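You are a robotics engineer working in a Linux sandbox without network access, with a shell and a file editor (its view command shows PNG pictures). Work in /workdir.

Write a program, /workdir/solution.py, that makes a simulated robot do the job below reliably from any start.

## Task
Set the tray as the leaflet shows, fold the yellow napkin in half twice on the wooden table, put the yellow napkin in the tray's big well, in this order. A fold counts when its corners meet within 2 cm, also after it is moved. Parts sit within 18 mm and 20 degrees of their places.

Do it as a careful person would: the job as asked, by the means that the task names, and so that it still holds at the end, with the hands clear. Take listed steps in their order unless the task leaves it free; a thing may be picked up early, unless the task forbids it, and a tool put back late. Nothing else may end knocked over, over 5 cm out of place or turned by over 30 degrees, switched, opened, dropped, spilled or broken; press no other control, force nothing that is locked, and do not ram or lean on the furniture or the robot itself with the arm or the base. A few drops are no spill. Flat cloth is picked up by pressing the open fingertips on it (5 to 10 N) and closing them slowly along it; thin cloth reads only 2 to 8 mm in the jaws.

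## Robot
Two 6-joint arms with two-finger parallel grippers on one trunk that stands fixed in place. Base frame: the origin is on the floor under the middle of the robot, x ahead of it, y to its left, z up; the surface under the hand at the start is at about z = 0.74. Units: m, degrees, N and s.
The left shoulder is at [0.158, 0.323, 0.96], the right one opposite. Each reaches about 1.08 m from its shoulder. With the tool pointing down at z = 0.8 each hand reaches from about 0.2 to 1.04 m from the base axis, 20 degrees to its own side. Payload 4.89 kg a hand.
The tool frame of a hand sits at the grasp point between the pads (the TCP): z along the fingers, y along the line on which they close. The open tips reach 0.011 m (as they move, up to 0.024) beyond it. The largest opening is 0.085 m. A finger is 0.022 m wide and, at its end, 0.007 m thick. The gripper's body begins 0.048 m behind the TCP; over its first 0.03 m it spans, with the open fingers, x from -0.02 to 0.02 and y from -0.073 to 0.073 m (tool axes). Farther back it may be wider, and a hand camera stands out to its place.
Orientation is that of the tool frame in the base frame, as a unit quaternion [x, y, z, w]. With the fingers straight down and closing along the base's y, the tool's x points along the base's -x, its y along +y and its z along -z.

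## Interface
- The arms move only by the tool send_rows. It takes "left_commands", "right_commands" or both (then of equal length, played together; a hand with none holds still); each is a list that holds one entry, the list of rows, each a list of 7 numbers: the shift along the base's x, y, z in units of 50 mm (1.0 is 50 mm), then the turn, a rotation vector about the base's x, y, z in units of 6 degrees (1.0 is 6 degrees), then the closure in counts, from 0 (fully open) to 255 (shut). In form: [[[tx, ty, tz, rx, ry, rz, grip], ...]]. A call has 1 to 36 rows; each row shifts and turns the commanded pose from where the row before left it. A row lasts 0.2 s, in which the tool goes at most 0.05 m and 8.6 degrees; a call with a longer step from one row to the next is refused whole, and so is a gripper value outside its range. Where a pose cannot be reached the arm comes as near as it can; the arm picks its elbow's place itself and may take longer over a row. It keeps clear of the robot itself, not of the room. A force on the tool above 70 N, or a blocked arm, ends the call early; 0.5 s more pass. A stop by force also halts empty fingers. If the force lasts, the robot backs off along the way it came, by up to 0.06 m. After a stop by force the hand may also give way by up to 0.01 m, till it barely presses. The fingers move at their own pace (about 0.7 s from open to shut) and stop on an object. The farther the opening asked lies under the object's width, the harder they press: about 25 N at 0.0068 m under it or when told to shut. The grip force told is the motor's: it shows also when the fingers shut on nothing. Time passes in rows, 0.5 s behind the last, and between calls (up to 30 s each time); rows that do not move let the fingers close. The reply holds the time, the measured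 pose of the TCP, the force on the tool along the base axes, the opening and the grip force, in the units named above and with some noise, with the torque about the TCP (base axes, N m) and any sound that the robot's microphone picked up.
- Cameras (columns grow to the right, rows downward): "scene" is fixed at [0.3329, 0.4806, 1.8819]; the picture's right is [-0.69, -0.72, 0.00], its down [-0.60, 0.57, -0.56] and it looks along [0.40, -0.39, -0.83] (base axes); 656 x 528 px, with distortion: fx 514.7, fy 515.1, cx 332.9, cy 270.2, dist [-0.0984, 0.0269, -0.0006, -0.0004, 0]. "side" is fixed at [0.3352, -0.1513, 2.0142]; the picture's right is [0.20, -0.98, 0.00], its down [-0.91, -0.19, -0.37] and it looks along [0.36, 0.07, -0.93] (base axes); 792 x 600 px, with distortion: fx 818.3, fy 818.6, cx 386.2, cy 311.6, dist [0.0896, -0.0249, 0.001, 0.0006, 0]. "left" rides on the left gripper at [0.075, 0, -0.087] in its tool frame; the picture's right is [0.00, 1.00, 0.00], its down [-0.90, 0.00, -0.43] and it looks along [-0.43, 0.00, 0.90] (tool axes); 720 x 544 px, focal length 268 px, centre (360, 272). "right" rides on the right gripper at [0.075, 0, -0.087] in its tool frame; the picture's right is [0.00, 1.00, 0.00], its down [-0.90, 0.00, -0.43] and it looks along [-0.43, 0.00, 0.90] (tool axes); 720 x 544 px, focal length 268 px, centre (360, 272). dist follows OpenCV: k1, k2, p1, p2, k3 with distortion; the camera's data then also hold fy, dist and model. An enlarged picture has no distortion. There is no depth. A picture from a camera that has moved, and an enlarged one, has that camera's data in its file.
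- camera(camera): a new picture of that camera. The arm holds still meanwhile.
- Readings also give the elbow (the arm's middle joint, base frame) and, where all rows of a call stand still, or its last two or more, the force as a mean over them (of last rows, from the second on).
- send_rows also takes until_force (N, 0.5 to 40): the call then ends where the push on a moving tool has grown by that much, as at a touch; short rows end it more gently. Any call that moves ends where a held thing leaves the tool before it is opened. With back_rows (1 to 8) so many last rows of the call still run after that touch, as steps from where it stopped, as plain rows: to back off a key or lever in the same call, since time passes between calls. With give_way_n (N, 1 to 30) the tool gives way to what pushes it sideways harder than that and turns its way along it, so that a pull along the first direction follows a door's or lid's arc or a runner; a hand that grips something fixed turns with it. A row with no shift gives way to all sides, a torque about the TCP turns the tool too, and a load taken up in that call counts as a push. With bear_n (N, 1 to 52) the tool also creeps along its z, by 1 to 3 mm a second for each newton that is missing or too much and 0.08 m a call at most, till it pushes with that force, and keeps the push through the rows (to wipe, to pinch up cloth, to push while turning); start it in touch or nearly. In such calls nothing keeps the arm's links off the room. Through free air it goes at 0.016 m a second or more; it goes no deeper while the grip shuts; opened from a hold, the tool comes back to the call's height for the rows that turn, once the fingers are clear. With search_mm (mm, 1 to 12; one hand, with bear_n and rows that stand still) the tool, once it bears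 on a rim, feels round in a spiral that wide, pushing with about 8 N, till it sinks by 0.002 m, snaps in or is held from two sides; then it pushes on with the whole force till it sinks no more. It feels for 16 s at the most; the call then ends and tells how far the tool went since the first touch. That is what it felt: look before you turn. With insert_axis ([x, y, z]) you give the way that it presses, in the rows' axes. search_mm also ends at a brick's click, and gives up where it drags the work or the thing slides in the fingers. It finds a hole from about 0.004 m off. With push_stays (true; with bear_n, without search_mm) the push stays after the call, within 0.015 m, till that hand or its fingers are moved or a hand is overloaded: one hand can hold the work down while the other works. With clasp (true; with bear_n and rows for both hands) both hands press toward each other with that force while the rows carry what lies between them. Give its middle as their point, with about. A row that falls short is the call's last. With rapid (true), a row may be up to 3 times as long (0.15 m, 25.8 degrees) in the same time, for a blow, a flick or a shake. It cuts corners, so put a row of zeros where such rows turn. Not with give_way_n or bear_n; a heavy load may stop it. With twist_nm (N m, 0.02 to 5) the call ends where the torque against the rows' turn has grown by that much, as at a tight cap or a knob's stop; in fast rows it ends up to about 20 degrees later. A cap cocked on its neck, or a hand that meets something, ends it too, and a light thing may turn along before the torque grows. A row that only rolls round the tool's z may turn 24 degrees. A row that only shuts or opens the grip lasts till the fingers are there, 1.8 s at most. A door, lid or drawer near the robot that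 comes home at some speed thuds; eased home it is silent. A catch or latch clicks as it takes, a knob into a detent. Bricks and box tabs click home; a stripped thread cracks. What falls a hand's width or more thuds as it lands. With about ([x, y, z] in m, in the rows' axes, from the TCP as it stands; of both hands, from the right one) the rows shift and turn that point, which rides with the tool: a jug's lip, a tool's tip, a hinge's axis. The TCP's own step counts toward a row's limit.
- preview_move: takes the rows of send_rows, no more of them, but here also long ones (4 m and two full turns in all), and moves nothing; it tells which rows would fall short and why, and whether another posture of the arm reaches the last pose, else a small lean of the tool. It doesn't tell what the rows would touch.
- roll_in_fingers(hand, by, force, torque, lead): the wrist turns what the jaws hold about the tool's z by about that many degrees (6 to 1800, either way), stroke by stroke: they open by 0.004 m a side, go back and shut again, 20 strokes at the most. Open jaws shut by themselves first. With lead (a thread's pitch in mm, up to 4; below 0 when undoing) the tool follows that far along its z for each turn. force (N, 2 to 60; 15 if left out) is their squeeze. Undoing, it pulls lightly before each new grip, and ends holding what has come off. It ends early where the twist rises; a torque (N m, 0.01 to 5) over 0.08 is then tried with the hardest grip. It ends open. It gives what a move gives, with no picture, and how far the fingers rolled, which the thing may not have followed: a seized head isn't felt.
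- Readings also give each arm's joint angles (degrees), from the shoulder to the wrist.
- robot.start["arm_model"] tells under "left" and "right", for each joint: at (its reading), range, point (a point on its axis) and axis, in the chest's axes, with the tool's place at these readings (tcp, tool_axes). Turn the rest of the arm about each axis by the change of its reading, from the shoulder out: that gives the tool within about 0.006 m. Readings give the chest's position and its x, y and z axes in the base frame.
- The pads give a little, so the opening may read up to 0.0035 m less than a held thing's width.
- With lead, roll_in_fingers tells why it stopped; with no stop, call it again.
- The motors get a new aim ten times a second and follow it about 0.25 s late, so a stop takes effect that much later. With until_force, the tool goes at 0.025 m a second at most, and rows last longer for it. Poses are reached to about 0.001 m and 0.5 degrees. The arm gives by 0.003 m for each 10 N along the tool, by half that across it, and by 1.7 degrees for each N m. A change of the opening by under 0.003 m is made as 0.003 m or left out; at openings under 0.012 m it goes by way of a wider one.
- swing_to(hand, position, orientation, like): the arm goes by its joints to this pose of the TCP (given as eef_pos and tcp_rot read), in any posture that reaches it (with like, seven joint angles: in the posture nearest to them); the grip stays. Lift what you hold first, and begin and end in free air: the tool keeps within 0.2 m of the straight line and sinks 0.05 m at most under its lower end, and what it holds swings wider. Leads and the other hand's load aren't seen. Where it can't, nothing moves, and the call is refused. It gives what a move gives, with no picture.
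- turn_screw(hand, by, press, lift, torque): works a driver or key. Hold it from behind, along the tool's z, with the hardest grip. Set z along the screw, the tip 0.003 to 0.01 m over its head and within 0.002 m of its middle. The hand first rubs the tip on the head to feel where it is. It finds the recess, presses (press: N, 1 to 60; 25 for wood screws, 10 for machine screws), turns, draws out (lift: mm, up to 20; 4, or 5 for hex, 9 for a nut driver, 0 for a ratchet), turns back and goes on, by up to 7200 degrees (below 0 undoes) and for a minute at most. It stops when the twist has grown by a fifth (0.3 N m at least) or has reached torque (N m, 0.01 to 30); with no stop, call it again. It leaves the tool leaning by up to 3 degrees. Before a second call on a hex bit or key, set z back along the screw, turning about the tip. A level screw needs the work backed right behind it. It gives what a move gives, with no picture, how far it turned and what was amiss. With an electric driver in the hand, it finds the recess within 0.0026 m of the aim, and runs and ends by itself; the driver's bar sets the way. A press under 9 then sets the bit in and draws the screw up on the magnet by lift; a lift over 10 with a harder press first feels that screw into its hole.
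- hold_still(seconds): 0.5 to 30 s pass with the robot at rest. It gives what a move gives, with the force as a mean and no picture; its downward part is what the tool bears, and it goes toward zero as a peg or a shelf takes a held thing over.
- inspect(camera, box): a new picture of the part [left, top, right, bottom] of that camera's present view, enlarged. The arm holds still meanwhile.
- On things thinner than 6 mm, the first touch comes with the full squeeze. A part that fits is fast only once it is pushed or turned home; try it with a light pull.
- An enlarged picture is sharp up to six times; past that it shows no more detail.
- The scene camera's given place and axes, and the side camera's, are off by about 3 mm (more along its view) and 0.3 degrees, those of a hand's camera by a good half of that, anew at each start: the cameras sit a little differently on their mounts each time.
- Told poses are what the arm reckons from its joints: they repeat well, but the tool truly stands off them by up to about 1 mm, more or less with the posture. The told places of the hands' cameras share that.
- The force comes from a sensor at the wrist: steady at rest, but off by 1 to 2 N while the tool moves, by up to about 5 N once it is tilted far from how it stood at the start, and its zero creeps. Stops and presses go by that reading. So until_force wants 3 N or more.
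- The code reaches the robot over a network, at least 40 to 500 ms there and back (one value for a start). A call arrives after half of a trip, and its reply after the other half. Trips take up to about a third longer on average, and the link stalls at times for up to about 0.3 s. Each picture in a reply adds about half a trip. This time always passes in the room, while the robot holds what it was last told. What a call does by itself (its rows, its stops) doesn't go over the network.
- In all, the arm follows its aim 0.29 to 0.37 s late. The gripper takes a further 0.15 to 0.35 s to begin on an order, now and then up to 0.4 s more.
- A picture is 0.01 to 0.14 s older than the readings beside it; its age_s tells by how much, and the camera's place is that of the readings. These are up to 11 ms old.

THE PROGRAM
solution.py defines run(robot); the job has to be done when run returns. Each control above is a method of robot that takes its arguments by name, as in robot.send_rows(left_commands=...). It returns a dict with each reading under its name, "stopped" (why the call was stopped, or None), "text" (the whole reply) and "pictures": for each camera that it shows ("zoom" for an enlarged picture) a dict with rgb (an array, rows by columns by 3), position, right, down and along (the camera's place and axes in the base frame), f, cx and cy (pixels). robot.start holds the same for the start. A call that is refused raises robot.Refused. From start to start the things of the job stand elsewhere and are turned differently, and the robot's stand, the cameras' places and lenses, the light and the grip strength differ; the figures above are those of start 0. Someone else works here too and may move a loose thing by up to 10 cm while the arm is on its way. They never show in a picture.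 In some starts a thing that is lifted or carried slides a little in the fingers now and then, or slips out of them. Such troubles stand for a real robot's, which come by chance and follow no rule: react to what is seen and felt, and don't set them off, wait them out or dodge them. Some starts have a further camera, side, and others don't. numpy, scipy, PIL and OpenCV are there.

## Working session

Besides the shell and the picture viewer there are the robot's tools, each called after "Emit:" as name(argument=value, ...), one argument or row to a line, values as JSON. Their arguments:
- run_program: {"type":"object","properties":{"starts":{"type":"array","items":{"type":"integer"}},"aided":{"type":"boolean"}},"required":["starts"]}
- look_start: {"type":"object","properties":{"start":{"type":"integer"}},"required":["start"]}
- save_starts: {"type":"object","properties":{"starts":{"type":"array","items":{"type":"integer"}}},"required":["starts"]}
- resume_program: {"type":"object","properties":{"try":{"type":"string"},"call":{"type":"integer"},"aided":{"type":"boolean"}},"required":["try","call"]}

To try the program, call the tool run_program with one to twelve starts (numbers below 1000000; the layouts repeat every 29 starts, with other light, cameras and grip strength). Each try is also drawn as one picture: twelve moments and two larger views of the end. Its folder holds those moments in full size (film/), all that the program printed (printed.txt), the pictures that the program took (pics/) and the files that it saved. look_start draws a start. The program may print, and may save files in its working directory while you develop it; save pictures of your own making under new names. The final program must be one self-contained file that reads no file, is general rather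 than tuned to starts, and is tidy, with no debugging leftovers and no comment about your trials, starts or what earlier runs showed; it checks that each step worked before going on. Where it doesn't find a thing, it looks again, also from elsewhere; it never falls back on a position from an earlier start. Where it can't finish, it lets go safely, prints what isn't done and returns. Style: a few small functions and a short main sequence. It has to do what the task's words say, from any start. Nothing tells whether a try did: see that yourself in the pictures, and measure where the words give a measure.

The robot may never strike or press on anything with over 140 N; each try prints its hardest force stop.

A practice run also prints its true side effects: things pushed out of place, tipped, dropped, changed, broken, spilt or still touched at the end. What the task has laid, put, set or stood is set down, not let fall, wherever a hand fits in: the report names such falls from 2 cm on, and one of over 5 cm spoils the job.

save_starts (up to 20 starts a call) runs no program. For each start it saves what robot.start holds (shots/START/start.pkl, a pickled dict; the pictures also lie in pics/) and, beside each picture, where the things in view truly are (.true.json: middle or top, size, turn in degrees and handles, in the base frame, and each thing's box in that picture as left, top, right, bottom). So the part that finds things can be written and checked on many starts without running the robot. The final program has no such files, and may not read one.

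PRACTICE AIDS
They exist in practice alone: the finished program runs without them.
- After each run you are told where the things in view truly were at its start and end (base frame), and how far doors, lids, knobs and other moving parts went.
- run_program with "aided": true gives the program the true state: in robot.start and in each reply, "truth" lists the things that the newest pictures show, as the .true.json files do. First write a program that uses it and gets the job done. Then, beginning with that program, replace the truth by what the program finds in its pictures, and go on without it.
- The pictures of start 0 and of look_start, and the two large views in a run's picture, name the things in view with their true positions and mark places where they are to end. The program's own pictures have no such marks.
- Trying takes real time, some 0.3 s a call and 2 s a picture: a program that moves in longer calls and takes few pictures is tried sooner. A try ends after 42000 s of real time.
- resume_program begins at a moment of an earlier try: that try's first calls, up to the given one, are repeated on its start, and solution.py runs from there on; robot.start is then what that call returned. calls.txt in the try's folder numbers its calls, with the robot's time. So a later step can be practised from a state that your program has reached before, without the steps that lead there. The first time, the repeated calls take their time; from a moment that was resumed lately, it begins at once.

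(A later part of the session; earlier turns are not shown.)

View /workdir/pics/a.png

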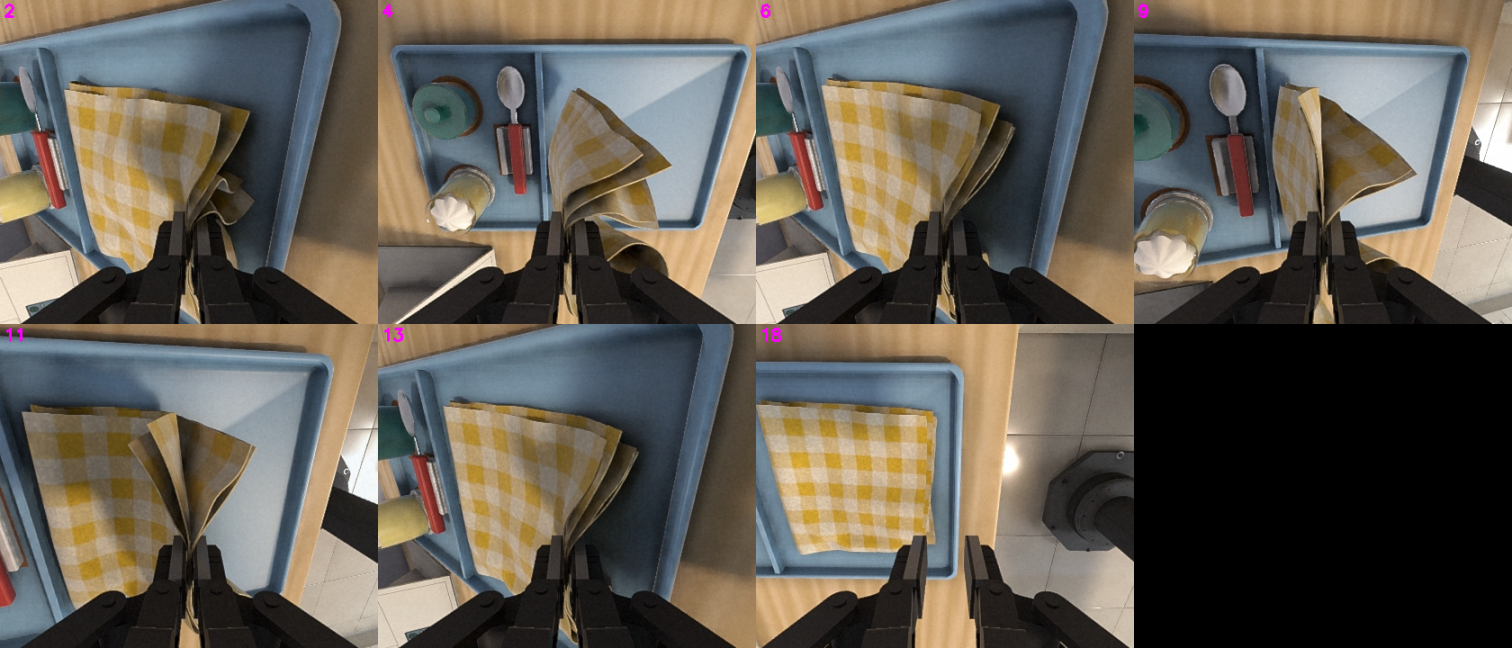

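```bash
cd /workdir && ls && cat src/5_napkin.py
```

```text
cc.py
cc2.py
cc3.pkl
cc3.py
cc4.py
cc5.py
cc6.py
cc7.py
ce.pkl
ce.py
ce_old.pkl
cm.py
cmap.py
cv.py
cv2_.py
data.py
dev
dm.py
dm2.py
edit1.py
ev.py
ev2.py
ev3.py
ev4.py
ev5.py
ev6.py
ev7.py
ev8.py
fd.py
fe.py
final_041.py
final_048.py
final_051.py
final_055.py
final_061.py
fl.py
geo.py
ik.py
ik2.py
last.py
lay.py
lg.py
mk.sh
mont.py
nt.sh
oa.py
oc.py
ol.py
ov.py
pics
pl.py
pp.py
pv.py
rh.py
rp.py
runs
sh.py
shots
so.py
so2.py
solution.py
sq.py
src
src_032
src_037
src_041
src_048
src_051
src_055
start0
top.py
tr.py
tv.py
wv.py


# ---------------------------------------------------------------- folding the napkin
# To take an edge flat, the hands slide it a little over the table's edge and close on its faces.

SIDE = 0.312
OVERHANG = 0.018
INSET = 0.019
SIDES = {"left": 1, "right": -1}


class Cloth(View):
    """A view redrawn as a map of the table top, in which the napkin's checks are joined to one patch."""
    STEP, ORIGIN = 0.002, np.array([-0.06, -0.585])

    def __init__(self, room, view):
        def disc(size):
            return cv2.getStructuringElement(cv2.MORPH_ELLIPSE, (size, size))

        self.place, self.focal, self.table = view.place, view.focal, room.table
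        cells = np.moveaxis(np.mgrid[:320, :586], 0, -1) * self.STEP + self.ORIGIN
        points = lifted(from_frame(room.table, cells), TABLE_Z + 0.002)
        free = (cells[..., 0] > 0.003) & (room.from_leaflet(points.reshape(-1, 3)).reshape(cells.shape[:2]) > 0.005)
        seen = view.at("seen", points)
        checks, tinted, pale = (np.uint8((view.at(colour, points) * seen > 0.5) & free) for colour in ("checks", "cloth", "pale"))
        checks = cv2.morphologyEx(checks, cv2.MORPH_OPEN, disc(3))
        # A pale streak longer than a check is wood in a cool light; round it, that tone does not count as cloth.
        streaks = cv2.dilate(cv2.erode(tinted & pale, np.ones((2, 13))), np.ones((81, 81)))
        patch = np.uint8(tinted > (pale & streaks)) & cv2.dilate(checks, disc(29)) | checks
        patch = cv2.morphologyEx(cv2.medianBlur(patch, 3), cv2.MORPH_OPEN, np.ones((3, 3)))
        patch = cv2.morphologyEx(patch, cv2.MORPH_CLOSE, disc(19))
        self.maps = {"seen": seen, "cloth": np.float32(patch)}
        rims = cv2.findContours(cv2.morphologyEx(patch, cv2.MORPH_OPEN, disc(7)), cv2.RETR_EXTERNAL, cv2.CHAIN_APPROX_NONE)[0]
        rim = max(rims, key=cv2.contourArea, default=np.zeros((0, 1, 2), int))
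        self.rim = points[rim[:, 0, 1], rim[:, 0, 0], :2]

    def at(self, colour, points):
        cells = (to_frame(self.table, points) - self.ORIGIN) / self.STEP
        return map_coordinates(self.maps[colour], np.moveaxis(cells, -1, 0), order=1)

    def widened(self, margin):
        return self.rim + margin * (self.rim - self.rim.mean(0)) / norm(self.rim - self.rim.mean(0))[:, None]

    def lies_still(self, later):
        """Whether the napkin's rim fits a later view here about as well as anywhere near."""
        shifts = grid(np.zeros(2), 0.1, 0.01)
        inner, outer = (self.widened(margin)[::4] + shifts[:, None] for margin in (-0.01, 0.01))
        seen = later.at("seen", inner) * later.at("seen", outer)
        fits = ((later.at("cloth", inner) - later.at("cloth", outer)) * seen).sum(1) / (seen.sum(1) + 10)
        return fits[norm(shifts) < 0.012].max() > max(0.2, fits.max() - 0.15)

    def corners(self):
        """The right-angled corners with their scores; the cloth lies between a corner's yaw and its left."""
        places = np.concatenate([lifted(self.rim[::2], yaw) for yaw in range(0, 360, 10)])
        scores, found = CORNER.score([self], places, TABLE_Z, CORNER.blur), []
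        while scores.max() > 0.5:
            found.append(CORNER.refine([self], places[scores.argmax()]))
            scores[norm(places[:, :2] - places[scores.argmax(), :2]) < 0.04] = 0
        return [(place, score) for place, score in found if score > CORNER.good]


def look_at_napkin(room, height):
    """A view that shows the whole napkin."""
    for aim in (room.napkin, *(from_frame(room.table, spot) for spot in ((0.15, 0.1), (0.15, 0.4), (0.15, -0.25)))):
        for _ in range(4):
            cloth = Cloth(room, room.look(aim, height, yaw=room.table[2]))
            if len(cloth.rim) < 130:
                break
            low, high = np.percentile(to_frame(room.table, cloth.rim), [0, 100], axis=0)
            room.napkin = from_frame(room.table, (low + high) / 2)
            if (cloth.at("seen", cloth.widened(0.012)) < 0.5).sum() < 3:
                return cloth
            height = min(height + 0.08, 0.44)
            aim = room.napkin - max(0.0, (high[0] - low[0]) / 2 - 0.3 * height) * unit(room.table[2])
    raise Trouble("the napkin was not found")


def packet(rim, yaw):
    """The box round a folded napkin: its place, turned about like yaw, and its size ahead and to the left."""
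    turn = cv2.minAreaRect(rim.astype(np.float32))[2]
    frame = np.array([0.0, 0.0, yaw + wrap(turn - yaw, 90)])
    low, high = np.percentile(to_frame(frame, rim), [2, 98], axis=0)
    return np.array([*from_frame(frame, (low + high) / 2), frame[2]]), high - low


def near_edge(views, edge, length, reach):
    """The true place and length of the napkin's edge that lies about here; None if a corner of it does not show."""
    ends = []
    for view, side in zip(views, SIDES.values()):
        points = grid(from_frame(edge, [0, side * length / 2]), reach, 0.004)
        place, score = CORNER.find([view], points, yaws=edge[2] - 45 - 45 * side + np.arange(-20, 21, 10))
        if score < CORNER.good:
            return None
        ends.append(place[:2])
    turn = wrap(bearing(ends[1] - ends[0]) + 90 - edge[2])
    if abs(turn) < 12 and abs(norm(ends[1] - ends[0]) - length) < 0.025:
        return np.array([*np.mean(ends, 0), edge[2] + turn]), norm(ends[1] - ends[0])
    return None


def lies_flat(views, edge, length):
    """Whether both sides of the napkin run straight back from the corners of this edge."""
    def fit(view, side):
        inner, outer = (from_frame(edge, [[ahead, side * (length / 2 + out)] for ahead in np.linspace(0.01, 0.12, 23)])
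                        for out in (-0.009, 0.009))
        return np.mean(view.at("cloth", inner) - view.at("cloth", outer))

    return min(map(fit, views, SIDES.values())) > 0.7


def fingertips(arms, hand, place, point):
    """The pose with the shut fingertips on the table at this point of a place, leaning as far as the arm needs it."""
    xy = from_frame(place, point)
    for lean in range(0, 37, 2):
        pose = tip_pose(xy, TABLE_Z, place[2], lean * unit(arms.outward(hand, xy)), 0.0)
        if arms.reaches(hand, pose):
            break
    return pose


def drag(arms, presses, places):
    """Draws the pressing fingertips along as the frame of their points goes through the places."""
    places = np.concatenate([np.linspace(a, b, 7)[1:] for a, b in zip(places, places[1:])])
    ways = {hand: [fingertips(arms, hand, place, point) for place in places] for hand, point in presses.items()}
    arms.move({hand: [shifted(pose, arms.pose(hand)[2] - way[0][2]) for pose in way] for hand, way in ways.items()}, 0.07, bear_n=5)


def slide(room, cloth, presses, places):
    """Presses on the cloth at points given in a frame of its own, and takes that frame through the places."""
    arms = room.arms
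    poses = {hand: fingertips(arms, hand, places[0], point) for hand, point in presses.items()}
    approach(room, {hand: shifted(pose, 0.08) for hand, pose in poses.items()}, 0.0)
    if not all(cloth.lies_still(Cloth(room, arms.view(hand))) for hand in poses):
        raise Trouble("the napkin has moved")
    arms.go({hand: [shifted(pose, 0.016)] for hand, pose in poses.items()}, 0.12)
    for hand, pose in poses.items():
        arms.move({hand: [shifted(pose, -0.005)]}, 0.02, until_force=4)
    drag(arms, presses, places)
    room.napkin = from_frame(places[-1], to_frame(places[0], room.napkin))


def overhang(room, bench, cloth, presses, places, length, reach):
    """Slides an edge of the napkin up to the table's, measures it and draws it this far over; returns the bench there and its length."""
    arms, short = room.arms, moved(bench, 0.025)
    slide(room, cloth, presses, [*places, short])
    eyes = [min(presses, key=lambda hand: norm(presses[hand] - np.array([0, side * length / 2]))) for side in SIDES.values()]
    views = {hand: Cloth(room, arms.view(hand)) for hand in sorted(set(eyes))}
    found = near_edge([views[hand] for hand in eyes], short, length, 0.03)
    if not found and norm(places[0][:2] - short[:2]) > 0.03:
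        raise Trouble("the napkin's edge did not come along straight")
    edge, length = found or (short, length)
    bench = moved(bench, 0, to_frame(bench, edge)[1])
    drag(arms, {hand: to_frame(edge, from_frame(short, point)) for hand, point in presses.items()}, [edge, moved(bench, -reach)])
    arms.rise(presses)
    return bench, length


def approach(room, poses, opening):
    """Brings one hand, or both in turn, to these poses."""
    order = sorted(poses, key=lambda hand: norm(room.arms.pose(hand)[:3] - poses[hand][:3]))
    room.make_way(order[0])
    for hand in order:
        room.travel(hand, poses[hand], opening)


def elbow_room(room, hand, points, reach):
    """How far these points lie inside the part of the table where the hand can work."""
    ahead, left = to_frame(room.table, points).T
    return np.min([reach - norm(points - room.arms.base[hand][:2]), ahead - 0.015, 0.56 - ahead, 0.56 - left,
                   room.from_leaflet(lifted(points, TABLE_Z)) - 0.04, to_frame(room.tray, points)[:, 1] - 0.14], 0)


def slide_plan(room, rim, found):
    """The hand, corner and goal of the slide that spreads the napkin and brings two of its corners into reach."""
    plans = []
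    for (corner, score), hand in product(found, HANDS):
        start, tail = corner[:2] + 0.03 * unit(corner[2] + 45), rim[norm(rim - corner[:2]).argmax()]
        goals = room.spots(0.015, 0.03)
        goals = goals[norm(goals - tail) > max(1.36 * SIDE, norm(start - tail) + 0.01)]
        half = (goals - tail) / norm(goals - tail)[:, None] * SIDE / np.sqrt(2)
        square = [goals - 0.865 * half + side for side in (half, half @ [[0, 1], [-1, 0]], -half, half @ [[0, -1], [1, 0]])]
        pairs = [np.min([elbow_room(room, "left", left, 0.93), elbow_room(room, "right", right, 0.925),
                         (left - right) @ unit(room.table[2] + 90) - 0.12], 0) for left, right in zip(square, square[1:] + square[:1])]
        track = np.min([elbow_room(room, hand, start + share * (goals - start), 0.99) for share in np.linspace(0, 1, 6)], 0)
        worth = np.minimum(np.max(pairs, 0), 0.04) + 0.3 * score - 0.1 * norm(goals - start) + np.minimum(track, 0.01)
        worth[(track < -0.005) | (to_frame(room.table, goals - half)[:, 0] < 0.17)] = -np.inf
        if len(goals):
            plans.append((worth.max(), hand, start, goals[worth.argmax()]))
    worth, *plan = max(plans, key=lambda plan: plan[0], default=[-np.inf])
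    if worth == -np.inf:
        raise Trouble("no corner of the napkin can be pulled")
    return plan


def end_presses(length):
    return {hand: (0.034, side * (length / 2 - 0.027)) for hand, side in SIDES.items()}


def free_edge(room, found):
    """The middle, looking into the cloth, and the length of a whole edge that lies straight and in reach; else None."""
    edges = []
    for (left, first), (right, second) in product(found, found):
        along, length = bearing(right[:2] - left[:2]), norm(right[:2] - left[:2])
        edge = np.array([*(left[:2] + right[:2]) / 2, room.table[2] + wrap(along + 90 - room.table[2])])
        if (min(first, second) > 0.8 and -0.025 < length - SIDE < 0.016 and abs(edge[2] - room.table[2]) < 75
                and max(abs(wrap(left[2] - along)), abs(wrap(right[2] - 90 - along))) < 14
                and all(elbow_room(room, hand, from_frame(edge, [point]), 1.0) > -0.01 for hand, point in end_presses(length).items())):
            edges.append((first + second - 5 * abs(length - SIDE), edge, length))
    return max(edges, key=lambda edge: edge[0])[1:] if edges else None


def felt_edge(room, edge):
    """The seen edge of the table, moved to where a fingertip gently meets it."""
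    arms, hand = room.arms, room.nearer_hand(edge[:2])
    pose = tip_pose(from_frame(edge, [-0.028, 0]), TABLE_Z - 0.016, edge[2], (0, 0), 0.0)
    approach(room, {hand: shifted(pose, HOVER)}, 0.0)
    arms.go({hand: [shifted(pose, 0.03)]}, 0.1)
    if arms.move({hand: [pose]}, 0.025, until_force=4):
        raise Trouble("the table's edge is not where it was seen")
    if arms.move({hand: [shifted(pose, 0, 0.028 * unit(edge[2]))]}, 0.006, until_force=3):
        edge = moved(edge, to_frame(edge, arms.pose(hand))[0] + 0.011)
    arms.go({hand: [pose, shifted(pose, HOVER)]}, 0.1)
    return edge


def workplace(room):
    """The point of the table's near edge at which neither arm is cramped or overstretched."""
    def awkward(place):
        near = [norm(from_frame(place, [-0.26, 0.14 * side]) - room.arms.base[hand][:2]) for hand, side in SIDES.items()]
        far = [norm(from_frame(place, [0.2, 0.06 * side]) - room.arms.base[hand][:2]) for hand, side in SIDES.items()]
        return max(far) - 2 * min(*near, 0.43)

    place = min((moved(room.table, 0, left) for left in np.arange(0.02, 0.3, 0.01)), key=awkward)
    for height in (0.22, 0.3):
        edge, score = EDGE.refine([room.look(from_frame(place, [0.06, 0]), height, yaw=place[2])], place)
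        if score > EDGE.good:
            return felt_edge(room, moved(edge, 0, to_frame(edge, place)[1]))
    raise Trouble("the table's edge was not found")


@dataclass
class Hold:
    """A hand's hold on the napkin's near edge: how far to the left, and how far its fingers point inward."""
    hand: str
    left: float
    splay: float

    def pose(self, frame, ahead, height, lean, width=0.0):
        """The pose that leans ahead and has the inner edge of the lower fingertip at this point of the frame."""
        side = SIDES[self.hand]
        turn = Rotation.from_euler("xyz", [-self.splay * side, -lean, frame[2]], degrees=True) * rotation([0, 0, 0, -90 * side, 0, 0])
        tip = turn.apply([0, -side * width / 2, tip_length(width)])
        return pose_of([*from_frame(frame, [ahead, self.left]), TABLE_Z + height] - tip, turn)


def draw(arms, holds, frame, way, speed, width=0.0, **options):
    """Takes the holds along a way of (ahead, height, least lean), leaning farther where an arm needs it."""
    def pose(hold, ahead, height, least):
        poses = [hold.pose(frame, ahead, height, lean, width) for lean in range(least, max(least, 60) + 1, 5)]
        return next((pose for pose in poses if arms.reaches(hold.hand, pose)), poses[-1])

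    stopped = arms.move({hold.hand: [pose(hold, *point) for point in way] for hold in holds}, speed, width, **options)
    if stopped:
        raise Trouble(stopped)


def scoop(room, bench, holds):
    """Lifts the overhanging edge on the lower fingers and closes on it."""
    arms, width, lean = room.arms, 0.056, 74
    approach(room, {hold.hand: hold.pose(bench, -0.02, 0.1, 0, width) for hold in holds}, width)
    gap = 0.002 + 0.011 * np.sin(np.radians(holds[0].splay))
    draw(arms, holds, bench, [(-0.06, 0.04, lean), (-0.045, -0.032, lean), (-0.015, -0.032, lean)], 0.12, width)
    draw(arms, holds, bench, [(-gap, -0.032, lean), (-gap, -0.022, lean), (-gap - 0.002, -0.012, lean), (-gap - 0.002, 0.001, lean)],
         0.025, width, until_force=12)
    steps = np.linspace(width, 0, 9)
    arms.send({hold.hand: [((hold.pose(bench, 0, 0, lean, b) - hold.pose(bench, 0, 0, lean, a))[:3], np.zeros(3), max(0.0, b - 0.012))
                           for a, b in zip(steps, [*steps[1:], 0.0])] for hold in holds})
    if not all(0.0007 < arms.width(hold.hand) < 0.012 for hold in holds):
        raise Trouble("the napkin's edge was not caught")


def lay_down(arms, holds, frame, way):
    """Sets the held edge down at the end of a way, lifts the upper fingers and draws the lower ones out from under it."""
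    ahead, height, lean = way[-1]
    draw(arms, holds, frame, way, 0.08)
    draw(arms, holds, frame, [(ahead, height, lean)] * 3, 0.1, 0.02)
    draw(arms, holds, frame, [(ahead - 0.035, height, lean)], 0.05, 0.02)
    draw(arms, holds, frame, [(ahead - 0.05, height + 0.03, lean), (ahead - 0.05, 0.13, 0)], 0.15, 0.02)


def lay_out(room, bench, holds, length, shake):
    """Lets the held napkin hang and lays its lower half on the table; returns that half's edge, and whether it lies flat."""
    arms = room.arms
    draw(arms, holds, bench, [(0.08, 0.2, 20), (0.05, 0.32, 10), (0.012, 0.32, 10)], 0.15)
    if shake:
        draw(arms, holds, bench, [(0.05, 0.34, 10), (0.095, 0.34, 10)] * 4 + [(0.05, 0.34, 10)] + [(0.012, 0.32, 10)] * 8, 0.24)
    draw(arms, holds, bench, [(0.047, 0.285, 10), (0.112, 0.255, 15), (0.187, 0.2, 20),
                              (0.217, 0.13, 25), (0.212, 0.08, 25), (0.162, 0.06, 25)], 0.12)
    views = [Cloth(room, arms.view(hand)) for hand in SIDES]
    found = near_edge(views, moved(bench, 0.04), length, 0.04)
    return found or (moved(bench, 0.03), length), bool(found) and lies_flat(views, *found)


def fold(room, bench, length):
    """Takes the overhanging edge, stretches it, lays the napkin out and sets the held corners on the other two."""
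    arms, doubled = room.arms, length < 0.7 * SIDE
    holds = [Hold(hand, side * (length / 2 - INSET), 12 if doubled else 0) for hand, side in SIDES.items()]
    scoop(room, bench, holds)
    draw(arms, holds, bench, [(0.01, 0.04, 70)], 0.15)
    if not doubled:
        length = max(length, SIDE - 0.003)
        holds = [Hold(hand, side * (length / 2 - INSET), 0) for hand, side in SIDES.items()]
    for attempt in range(5):
        (edge, lower), flat = lay_out(room, bench, holds, length, shake=attempt > 0)
        if flat and (doubled or attempt > 1 or lower > SIDE - 0.008):
            break
    if doubled:
        edge = moved(edge, 0, (length - lower) / 2)
    ahead, height = OVERHANG - 0.002, 0.016 if doubled else 0.011
    lay_down(arms, holds, edge, [(ahead + 0.04, height + 0.025, 55), (ahead + 0.01, height + 0.003, 55), (ahead, height, 55)])
    room.napkin = from_frame(edge, [SIDE / 4, 0])


def halve(room, bench, cloth):
    """Folds the napkin once; while no edge of it lies free, spreads it by a corner instead."""
    found = cloth.corners()
    free = free_edge(room, found)
    if free:
        edge, length = free
        fold(room, *overhang(room, bench, cloth, end_presses(length), [edge], length, OVERHANG))
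    else:
        hand, start, goal = slide_plan(room, cloth.rim, found)
        slide(room, cloth, {hand: (0, 0)}, lifted(np.array([start, goal]), room.arms.outward(hand, start)))
        room.arms.rise([hand])
        room.napkin = goal + 0.2 * unit(bearing(cloth.rim.mean(0) - goal))


def quarter(room, bench, cloth):
    """Turns the halved napkin's left end toward the table's edge and folds it again."""
    place, size = packet(cloth.rim, bench[2])
    if size[0] > size[1]:
        place, size = place + [0, 0, 90], size[::-1]
    pivot = from_frame(bench, [0.025 + size[1] / 2, 0])
    middles = [place, *(np.array([*pivot, yaw]) for yaw in np.linspace(place[2], bench[2] + 90, 7)[:-1])]
    ends = [moved(middle, 0, size[1] / 2, -90) for middle in middles]
    fold(room, *overhang(room, bench, cloth, {"left": (0.045, 0), "right": (size[1] - 0.055, 0)}, ends, size[0], OVERHANG))


def lay_in_well(room, bench, cloth):
    """Lifts the folded napkin by the middle of its open edge and lays it out in the big well, crease first."""
    arms, (place, size) = room.arms, packet(cloth.rim, bench[2])
    follow_tray(room, room.look(room.tray[:2], 0.36, "right"))
    bench, _ = overhang(room, bench, cloth, {"right": (0.05, 0)}, [moved(place, -size[0] / 2)], size[1], 0.024)
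    holds, well = [Hold("right", -0.012, 0)], moved(room.tray, WELL, 0.003)
    scoop(room, bench, holds)
    draw(arms, holds, bench, [(0.01, 0.04, 70), (0.06, 0.1, 35), (0.11, 0.18, 0)], 0.12)
    draw(arms, holds, well, [(0.076, 0.18, 0)], 0.15)
    lay_down(arms, holds, well, [(0.076, 0.14, 5), (0.04, 0.105, 15), (0.002, 0.07, 30), (-0.04, 0.04, 40), (-0.055, 0.021, 40)])
    room.napkin = well[:2]


def draw_in(room, cloth, brink, folded):
    """Slides a napkin that hangs over the table's edge at these points back onto the table."""
    low, high = np.percentile(to_frame(room.table, brink)[:, 1], [0, 100])
    place, presses = moved(room.table, 0, (low + high) / 2), end_presses(high - low)
    if high - low < 0.25:
        middle, size = packet(cloth.rim, room.table[2])
        place = moved(middle, size[0] / 2 - 0.05) if folded else moved(place, 0.035)
        presses = {room.nearer_hand(place[:2]): (0, 0)}
    slide(room, cloth, presses, [place, moved(place, 0.055)])
    room.arms.rise(presses)


def folds_in(room, rim):
    """How often the napkin is folded in half, by its shape."""
    size = packet(rim, room.tray[2])[1]
    if cv2.contourArea(rim.astype(np.float32)) < 0.86 * size.prod() or abs(min(size) - SIDE / 2) > 0.025:
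        return 0
    return 2 if abs(max(size) - SIDE / 2) < 0.03 else int(abs(max(size) - SIDE) < 0.03)


def fold_and_lay(room):
    """Folds the napkin twice and lays it in the well, looking after each step at what is left to do."""
    bench, tried = workplace(room), 0
    for _ in range(24):
        cloth = look_at_napkin(room, 0.24 if tried > 1 else 0.34)
        folds, brink = folds_in(room, cloth.rim), cloth.rim[to_frame(room.table, cloth.rim)[:, 0] < 0.005]
        if tried > 2 and room.ground(room.napkin) > TABLE_Z:
            if folds == 2 and norm(room.napkin - from_frame(room.tray, [WELL, 0])) < 0.035:
                return
            raise Trouble("the napkin does not lie neatly in the well")
        folds = folds if folds <= tried else 0
        try:
            if len(brink) > 10:
                draw_in(room, cloth, brink, tried > 1)
            else:
                tried = max(tried, folds + 1)
                (halve, quarter, lay_in_well)[folds](room, bench, cloth)
        except Trouble as trouble:
            print("Trying again:", trouble)
            room.let_go()
    raise Trouble("the napkin could not be " + ("folded", "folded a second time", "laid in the well")[folds])
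```

```bash
cd /workdir && cat src/1_arms.py src/6_main.py; cat mk.sh; cat dev/w3.py; cat lg.py; cat top.py; cat wv.py
```

```text
"""Sets the dessert tray as its leaflet shows, folds the napkin twice and lays it in the big well."""
from dataclasses import dataclass
from itertools import product

import cv2
import numpy as np
from scipy.ndimage import map_coordinates
from scipy.spatial.transform import Rotation

HANDS = ("left", "right")
TABLE_Z = 0.74
FLOOR_Z = 0.745
RIM_Z = 0.758
OPEN = 0.085
HOVER = 0.1


class Trouble(Exception):
    """A step that cannot be finished."""


# ---------------------------------------------------------------- geometry
# A place is [x, y, yaw]. A hand's pose is [x, y, z, yaw, lean x, lean y]: it looks toward yaw,
# closes across it, and its fingers point away from straight down by the lean vector (degrees).

def unit(angle):
    return np.stack([np.cos(np.radians(angle)), np.sin(np.radians(angle))], -1)


def bearing(vector):
    return float(np.degrees(np.arctan2(vector[1], vector[0])))


def wrap(angle, period=360.0):
    return (angle + period / 2) % period - period / 2


def norm(vector):
    return np.linalg.norm(vector, axis=-1)


def ramp(value, low, high):
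    return np.clip((value - low) / (high - low), 0.0, 1.0)


def lifted(xy, z):
    return np.concatenate([xy, np.broadcast_to(z, np.shape(xy)[:-1])[..., None]], -1)


def grid(middle, half, step):
    steps = np.arange(-round(half / step), round(half / step) + 1) * step
    return np.stack(np.meshgrid(steps, steps), -1).reshape(-1, 2) + middle[:2]


def from_frame(place, points):
    """Points given as (ahead, left) of a place, in the base frame."""
    return place[:2] + np.asarray(points) @ unit(place[2] + np.array([0, 90]))


def moved(place, ahead=0.0, left=0.0, turn=0.0):
    return np.array([*from_frame(place, [ahead, left]), place[2] + turn])


def to_frame(place, points):
    return (np.asarray(points)[..., :2] - place[:2]) @ unit(place[2] + np.array([0, 90])).T


def rotation(pose):
    lean = Rotation.from_rotvec([pose[5], -pose[4], 0.0], degrees=True)
    return lean * Rotation.from_euler("z", pose[3], degrees=True) * Rotation.from_quat([0, 1, 0, 0])


def pose_of(place, turn):
    along = turn.apply([0, 0, 1])
    lean = along[:2] / max(norm(along[:2]), 1e-9) * np.degrees(np.arccos(np.clip(-along[2], -1, 1)))
    spin = Rotation.from_rotvec([-lean[1], lean[0], 0.0], degrees=True) * turn
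    return np.array([*place, bearing(spin.apply([-1, 0, 0])), *lean])


def shifted(pose, dz=0.0, dxy=(0.0, 0.0)):
    return pose + np.array([*dxy, dz, 0.0, 0.0, 0.0])


def tip_length(width):
    """How far the fingertips reach beyond the TCP at this opening."""
    return np.sqrt(0.057 ** 2 - (width / 2 - 0.0055) ** 2) - 0.0325


def tip_pose(xy, z, yaw, lean, width):
    """The pose that has the fingertips round xy with their lowest corner at height z."""
    pose = np.array([*xy, z, yaw, *lean], float)
    x, y, along = rotation(pose).as_matrix().T
    pose[:2] -= (tip_length(width) - 0.005) * along[:2]
    pose[2] += -tip_length(width) * along[2] + 0.011 * abs(x[2]) + (width / 2 + 0.007) * abs(y[2])
    return pose


def hand_balls(pose, width):
    """Balls (centres, radii) that cover the fingers, the gripper, its camera and the wrist."""
    tip = tip_length(width)
    balls = [(0, 0, -0.085, 0.04), (0, 0, -0.13, 0.045), (0, 0, -0.18, 0.05), (0, 0, -0.24, 0.06), (0.08, 0, -0.095, 0.03)]
    for side in (1, -1):
        balls += [(0, side * (width / 2 + 0.002), tip - 0.008, 0.011), (0, side * (width / 2 + 0.008), tip - 0.035, 0.015),
                  (0, side * (width / 4 + 0.032), -0.04, 0.018), (0, side * 0.053, -0.065, 0.02)]
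    balls = np.array(balls)
    return pose[:3] + rotation(pose).apply(balls[:, :3]), balls[:, 3]


# ---------------------------------------------------------------- arms

class Arms:
    """Moves the two arms; keeps their newest readings, and the colour that the table has in each camera."""

    def __init__(self, robot):
        self.robot, self.reply = robot, robot.start
        chest = np.array(robot.start["chest position"])
        self.base = {"left": chest + [0.06, 0.42, 0], "right": chest + [0.06, -0.42, 0]}
        self.opening = {hand: self.width(hand) for hand in HANDS}
        self.woods = {"scene": np.array([0.22, 0.32, 4.8])}

    def width(self, hand):
        return self.reply[hand + "_gripper_width"]

    def outward(self, hand, xy):
        return bearing(xy[:2] - self.base[hand][:2])

    def pose(self, hand):
        return pose_of(self.reply[hand + "_eef_pos"], Rotation.from_quat(self.reply[hand + "_tcp_rot"]))

    def _posture(self, hand, pose):
        """The arm's bearing, and its stretch from the shoulder to the first wrist joint."""
        along = rotation(pose).apply([0, 0, 1])
        wrist = pose[:3] - 0.242 * along - self.base[hand]
        aside = np.degrees(np.arcsin(min(1.0, 0.134 / norm(wrist[:2]))))
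        pan = bearing(wrist) + (aside if hand == "left" else -aside)
        link = np.array([-along[2], along[:2] @ unit(pan)])
        return pan, norm([wrist[:2] @ unit(pan), wrist[2]] - 0.1 * link / norm(link))

    def reaches(self, hand, pose):
        pan, stretch = self._posture(hand, pose)
        return 0.25 < stretch < 0.806 and abs(wrap(pose[3] - pan)) < 160

    def within_reach(self, hand, pose):
        """The pose, drawn toward the shoulder as far as the arm needs it."""
        for _ in range(4):
            excess = self._posture(hand, pose)[1] - 0.809
            if excess <= 0:
                break
            pose = shifted(pose, 0, -excess * unit(self.outward(hand, pose)))
        return pose

    def _unwound(self, hand, pose):
        pan = self._posture(hand, pose)[0]
        return np.array([*pose[:3], pan + wrap(pose[3] - pan), *pose[4:]])

    def send(self, rows, **options):
        """Plays rows of (shift, turn, opening) for each hand; returns why they were stopped, or None."""
        for first in range(0, len(next(iter(rows.values()))), 36):
            commands = {hand + "_commands": [[[*map(float, shift / 0.05), *map(float, turn / 6),
                                               float(np.clip(255 * (1 - width / OPEN), 0, 255))]
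                                              for shift, turn, width in steps[first:first + 36]]] for hand, steps in rows.items()}
            self.reply = self.robot.send_rows(**commands, **options)
            if self.reply["stopped"]:
                break
        return self.reply["stopped"]

    def move(self, ways, speed=0.2, opening=None, **options):
        """Takes each hand through its list of poses, the hands in step; returns why it was stopped, or None."""
        if opening is not None:
            self.opening.update({hand: opening for hand in ways})
        ways = {hand: np.array([self._unwound(hand, pose) for pose in [self.pose(hand), *(self.within_reach(hand, p) for p in way)]])
                for hand, way in ways.items()}
        legs = np.abs([np.diff(way, axis=0) for way in ways.values()])
        need = np.maximum(norm(legs[..., :3]) / (0.2 * speed), (legs[..., 3] + norm(legs[..., 4:])) / 8).max(0)
        marks = np.concatenate([[0], np.cumsum(np.maximum(np.ceil(need), 1))])
        rows = {}
        for hand, way in ways.items():
            poses = np.array([np.interp(np.arange(marks[-1] + 1), marks, column) for column in way.T]).T
            poses = [poses[0], *(self.within_reach(hand, pose) for pose in poses[1:])]
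            rows[hand] = [(b[:3] - a[:3], (rotation(b) * rotation(a).inv()).as_rotvec(degrees=True), self.opening[hand])
                          for a, b in zip(poses, poses[1:])]
        stopped = self.send(rows, **options)
        if not stopped and any(norm(self.pose(hand)[:3] - way[-1, :3]) > 0.012 for hand, way in ways.items()):
            return "the arm fell short"
        return stopped

    def go(self, ways, speed=0.2, opening=None):
        """A move through free air, which has to arrive."""
        stopped = self.move(ways, speed, opening)
        if stopped:
            raise Trouble(stopped)

    def rise(self, hands):
        self.go({hand: [shifted(self.pose(hand), 0.02), shifted(self.pose(hand), HOVER)] for hand in hands}, 0.12)

    def jaws(self, hands, width, shift=(0.0, 0.0), steps=1, **options):
        """Brings the fingers to this opening while the hands shift by so much."""
        self.opening.update({hand: width for hand in hands})
        return self.send({hand: [(np.array([*shift, 0.0]) / steps, np.zeros(3), w)
                                 for w in np.linspace(self.width(hand), width, steps + 1)[1:]] for hand in hands}, **options)

    def view(self, camera):
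        return View(self.robot.camera(camera=camera)["pictures"][camera], self.woods.get(camera))

    def view_pose(self, hand, xy, height, yaw=None):
        """A pose whose camera, this high over the table, has xy in the clear part of its picture."""
        yaw = self.outward(hand, xy) if yaw is None else yaw
        for pitch in range(0, 35, 5):
            pose = np.array([0, 0, 0, yaw, *(pitch * unit(yaw))], float)
            camera = [*(xy - height * np.tan(np.radians(pitch + 5)) * unit(yaw)), TABLE_Z + height]
            pose[:3] = camera - rotation(pose).apply([0.075, 0, -0.087])
            if self.reaches(hand, pose):
                break
        return pose


# ---------------------------------------------------------------- the job

def run(robot):
    room = Room(robot)
    steps = [("find the things", Room.survey),
             ("set the tray", set_tray),
             ("fold the napkin twice and put it in the big well", fold_and_lay),
             ("see that the tray is still set", set_tray)]
    for done, (_, step) in enumerate(steps):
        try:
            step(room)
        except (Trouble, robot.Refused) as trouble:
            room.let_go()
            print(f"Stopped, as {trouble}. Not done:", "; ".join(text for text, _ in steps[done:]))
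            return
    print("The tray is set and the folded napkin lies in its big well.")
#!/bin/sh
# ./mk.sh [dev files]: traced build;  ./mk.sh final: the plain program
cd /workdir
if [ "$1" = final ]; then cat src/*.py > solution.py; else cat src/*.py $(for m in "$@"; do echo dev/$m.py; done) dev/wrap.py > solution.py; fi
python -c "import solution"


def setup(robot):
    import json
    room = Room.__new__(Room); start = robot.start
    if "chest position" not in start: start["chest position"] = [0, 0, 0.96]
    room.__init__(robot)
    r = robot.camera(camera="scene"); T = {t['name']: t for t in r['truth']}
    room.tray = np.array([*T['serving tray']['centre'][:2], T['serving tray']['yaw'] + 90])
    tb = T['wooden table']; room.table = moved(np.array([*tb['top'][:2], tb['yaw'] + 90]), -0.298)
    room.leaflet = moved(room.table, 0.42, 0.06)
    n = next(t for k, t in T.items() if 'napkin' in k); room.napkin = np.array(n['centre'][:2])
    bench = moved(room.table, 0, to_frame(room.table, room.napkin)[1])
    return room, bench, r['pictures']['scene']


def run(robot):
    room, bench, scene = setup(robot); arms = room.arms
    holds, well = [Hold("right", -0.012, 0)], moved(room.tray, WELL, 0.003)
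    def tell(tag, frame=well):
        arms.view("right"); C = np.array(next(t for k, t in SPY.T.items() if 'napkin' in k)['own_corners'])
        SPY.say('RESULT', tag, (np.c_[to_frame(frame, C), C[:, 2] - .745] * 1000).round().astype(int).tolist(), round(1000 * norm(C[:, None] - C).max()), arms.width("right"))
    def up():
        draw(arms, holds, well, [(-0.04, 0.04, 40), (0.02, 0.09, 30), (0.076, 0.18, 0)], 0.12)
    end = [(-0.04, 0.04, 40), (-0.055, 0.021, 40)]
    tell('as laid')
    up(); tell('hanging')
    draw(arms, holds, well, [(0.076, 0.14, 5), (0.04, 0.105, 15), (0.002, 0.07, 30), *end], 0.08); tell('V0')
    up()
    draw(arms, holds, well, [(0.076, 0.18, -15), (0.085, 0.145, -15)], 0.08); tell('V1 hanging')
    draw(arms, holds, well, [(0.045, 0.105, -15), (0.01, 0.07, -15)], 0.08); tell('V1 mid')
    draw(arms, holds, well, [(-0.015, 0.045, -5), (-0.04, 0.03, 25), end[-1]], 0.08); tell('V1')
    lay_down(arms, holds, well, end[-1:]); tell('released')
import pickle, cv2, numpy as np, glob
def load(run):
    L = pickle.load(open(f'{run}/log.pkl','rb'))
    for e in L:
        e['run']=run
    return L
def pic(e):
    p = dict(e['pic']); p['rgb'] = cv2.imdecode(p['rgb'], 1); return p
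def tru(e, name):
    for t in e['truth'] or []:
        if t['name']==name or (name=='napkin' and 'napkin' in t['name']): return t
def sheet(ims, path, cols=4, scale=1.0):
    ims=[cv2.resize(i,None,fx=scale,fy=scale,interpolation=cv2.INTER_AREA) for i in ims]
    h=max(i.shape[0] for i in ims); w=max(i.shape[1] for i in ims); rows=-(-len(ims)//cols)
    S=np.zeros((rows*h,cols*w,3),np.uint8)
    for k,i in enumerate(ims): S[k//cols*h:k//cols*h+i.shape[0],k%cols*w:k%cols*w+i.shape[1]]=i
    cv2.imwrite(path,S[...,::-1])
def label(im,t):
    im=np.ascontiguousarray(im); cv2.putText(im,t,(4,18),0,.6,(255,0,255),2); return im
def proj(p,P):
    d=np.array(P)-p['position']; z=d@p['along']; return np.stack([p['f']*(d@p['right'])/z+p['cx'],p['f']*(d@p['down'])/z+p['cy']],-1)
"""top views (1 px = 0.6 mm) of the folded napkin before the lift and in the well: python top.py 'glob'"""
import sys,glob,json,cv2,numpy as np
from lg import *
import solution as S
def top(f,z,c=None):
    p=json.load(open(f[:-4]+'.json')); p={k:np.array(v) if isinstance(v,list) else v for k,v in p.items()}
    rgb=cv2.imread(f)[...,::-1].copy(); p['rgb']=rgb
    if c is None:
        v=S.View(p); g=S.grid(p['position'][:2]+[0.03,0],0.2,0.003); m=v.at('checks',S.lifted(g,z))>0.5
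        g=g[m]; c=np.median(g,0); g=g[S.norm(g-c)<0.13]; c=(g.min(0)+g.max(0))/2
    a=(np.arange(340)-170)*0.0006
    X,Y=np.meshgrid(c[0]-a,c[1]-a,indexing='ij')
    uv=proj(p,np.stack([X,Y,np.full_like(X,z)],-1)).astype(np.float32)
    im=cv2.remap(rgb,uv[...,0],uv[...,1],cv2.INTER_CUBIC)
    cv2.line(im,(5,330),(5+33,330),(255,0,0),2)
    return im,c
A=[];B=[]
for d in sorted(sum((glob.glob(g) for g in sys.argv[1:]),[])):
    fs=sorted(glob.glob(d+'/pics/*.png'))
    i,c=top(fs[-3],0.745); A.append(label(i,d[-4:]+' table'))
    i,c=top(fs[-2],0.75); B.append(label(i,d[-4:]+' well'))
ims=[]
for k in range(0,len(A),5):
    pad=[np.zeros_like(A[0])]*(5-len(A[k:k+5])); ims+=A[k:k+5]+pad+B[k:k+5]+pad
sheet(ims,'pics/a.png',5,1)
import sys,glob
from lg import *
d=sorted(glob.glob('runs/*'))[-1]; L=load(d)[-int(sys.argv[1]):]
sheet([label(pic(e)['rgb'][90:400,160:560].copy(),str(e['n'])) for e in L],'pics/a.png',4,0.9)
```

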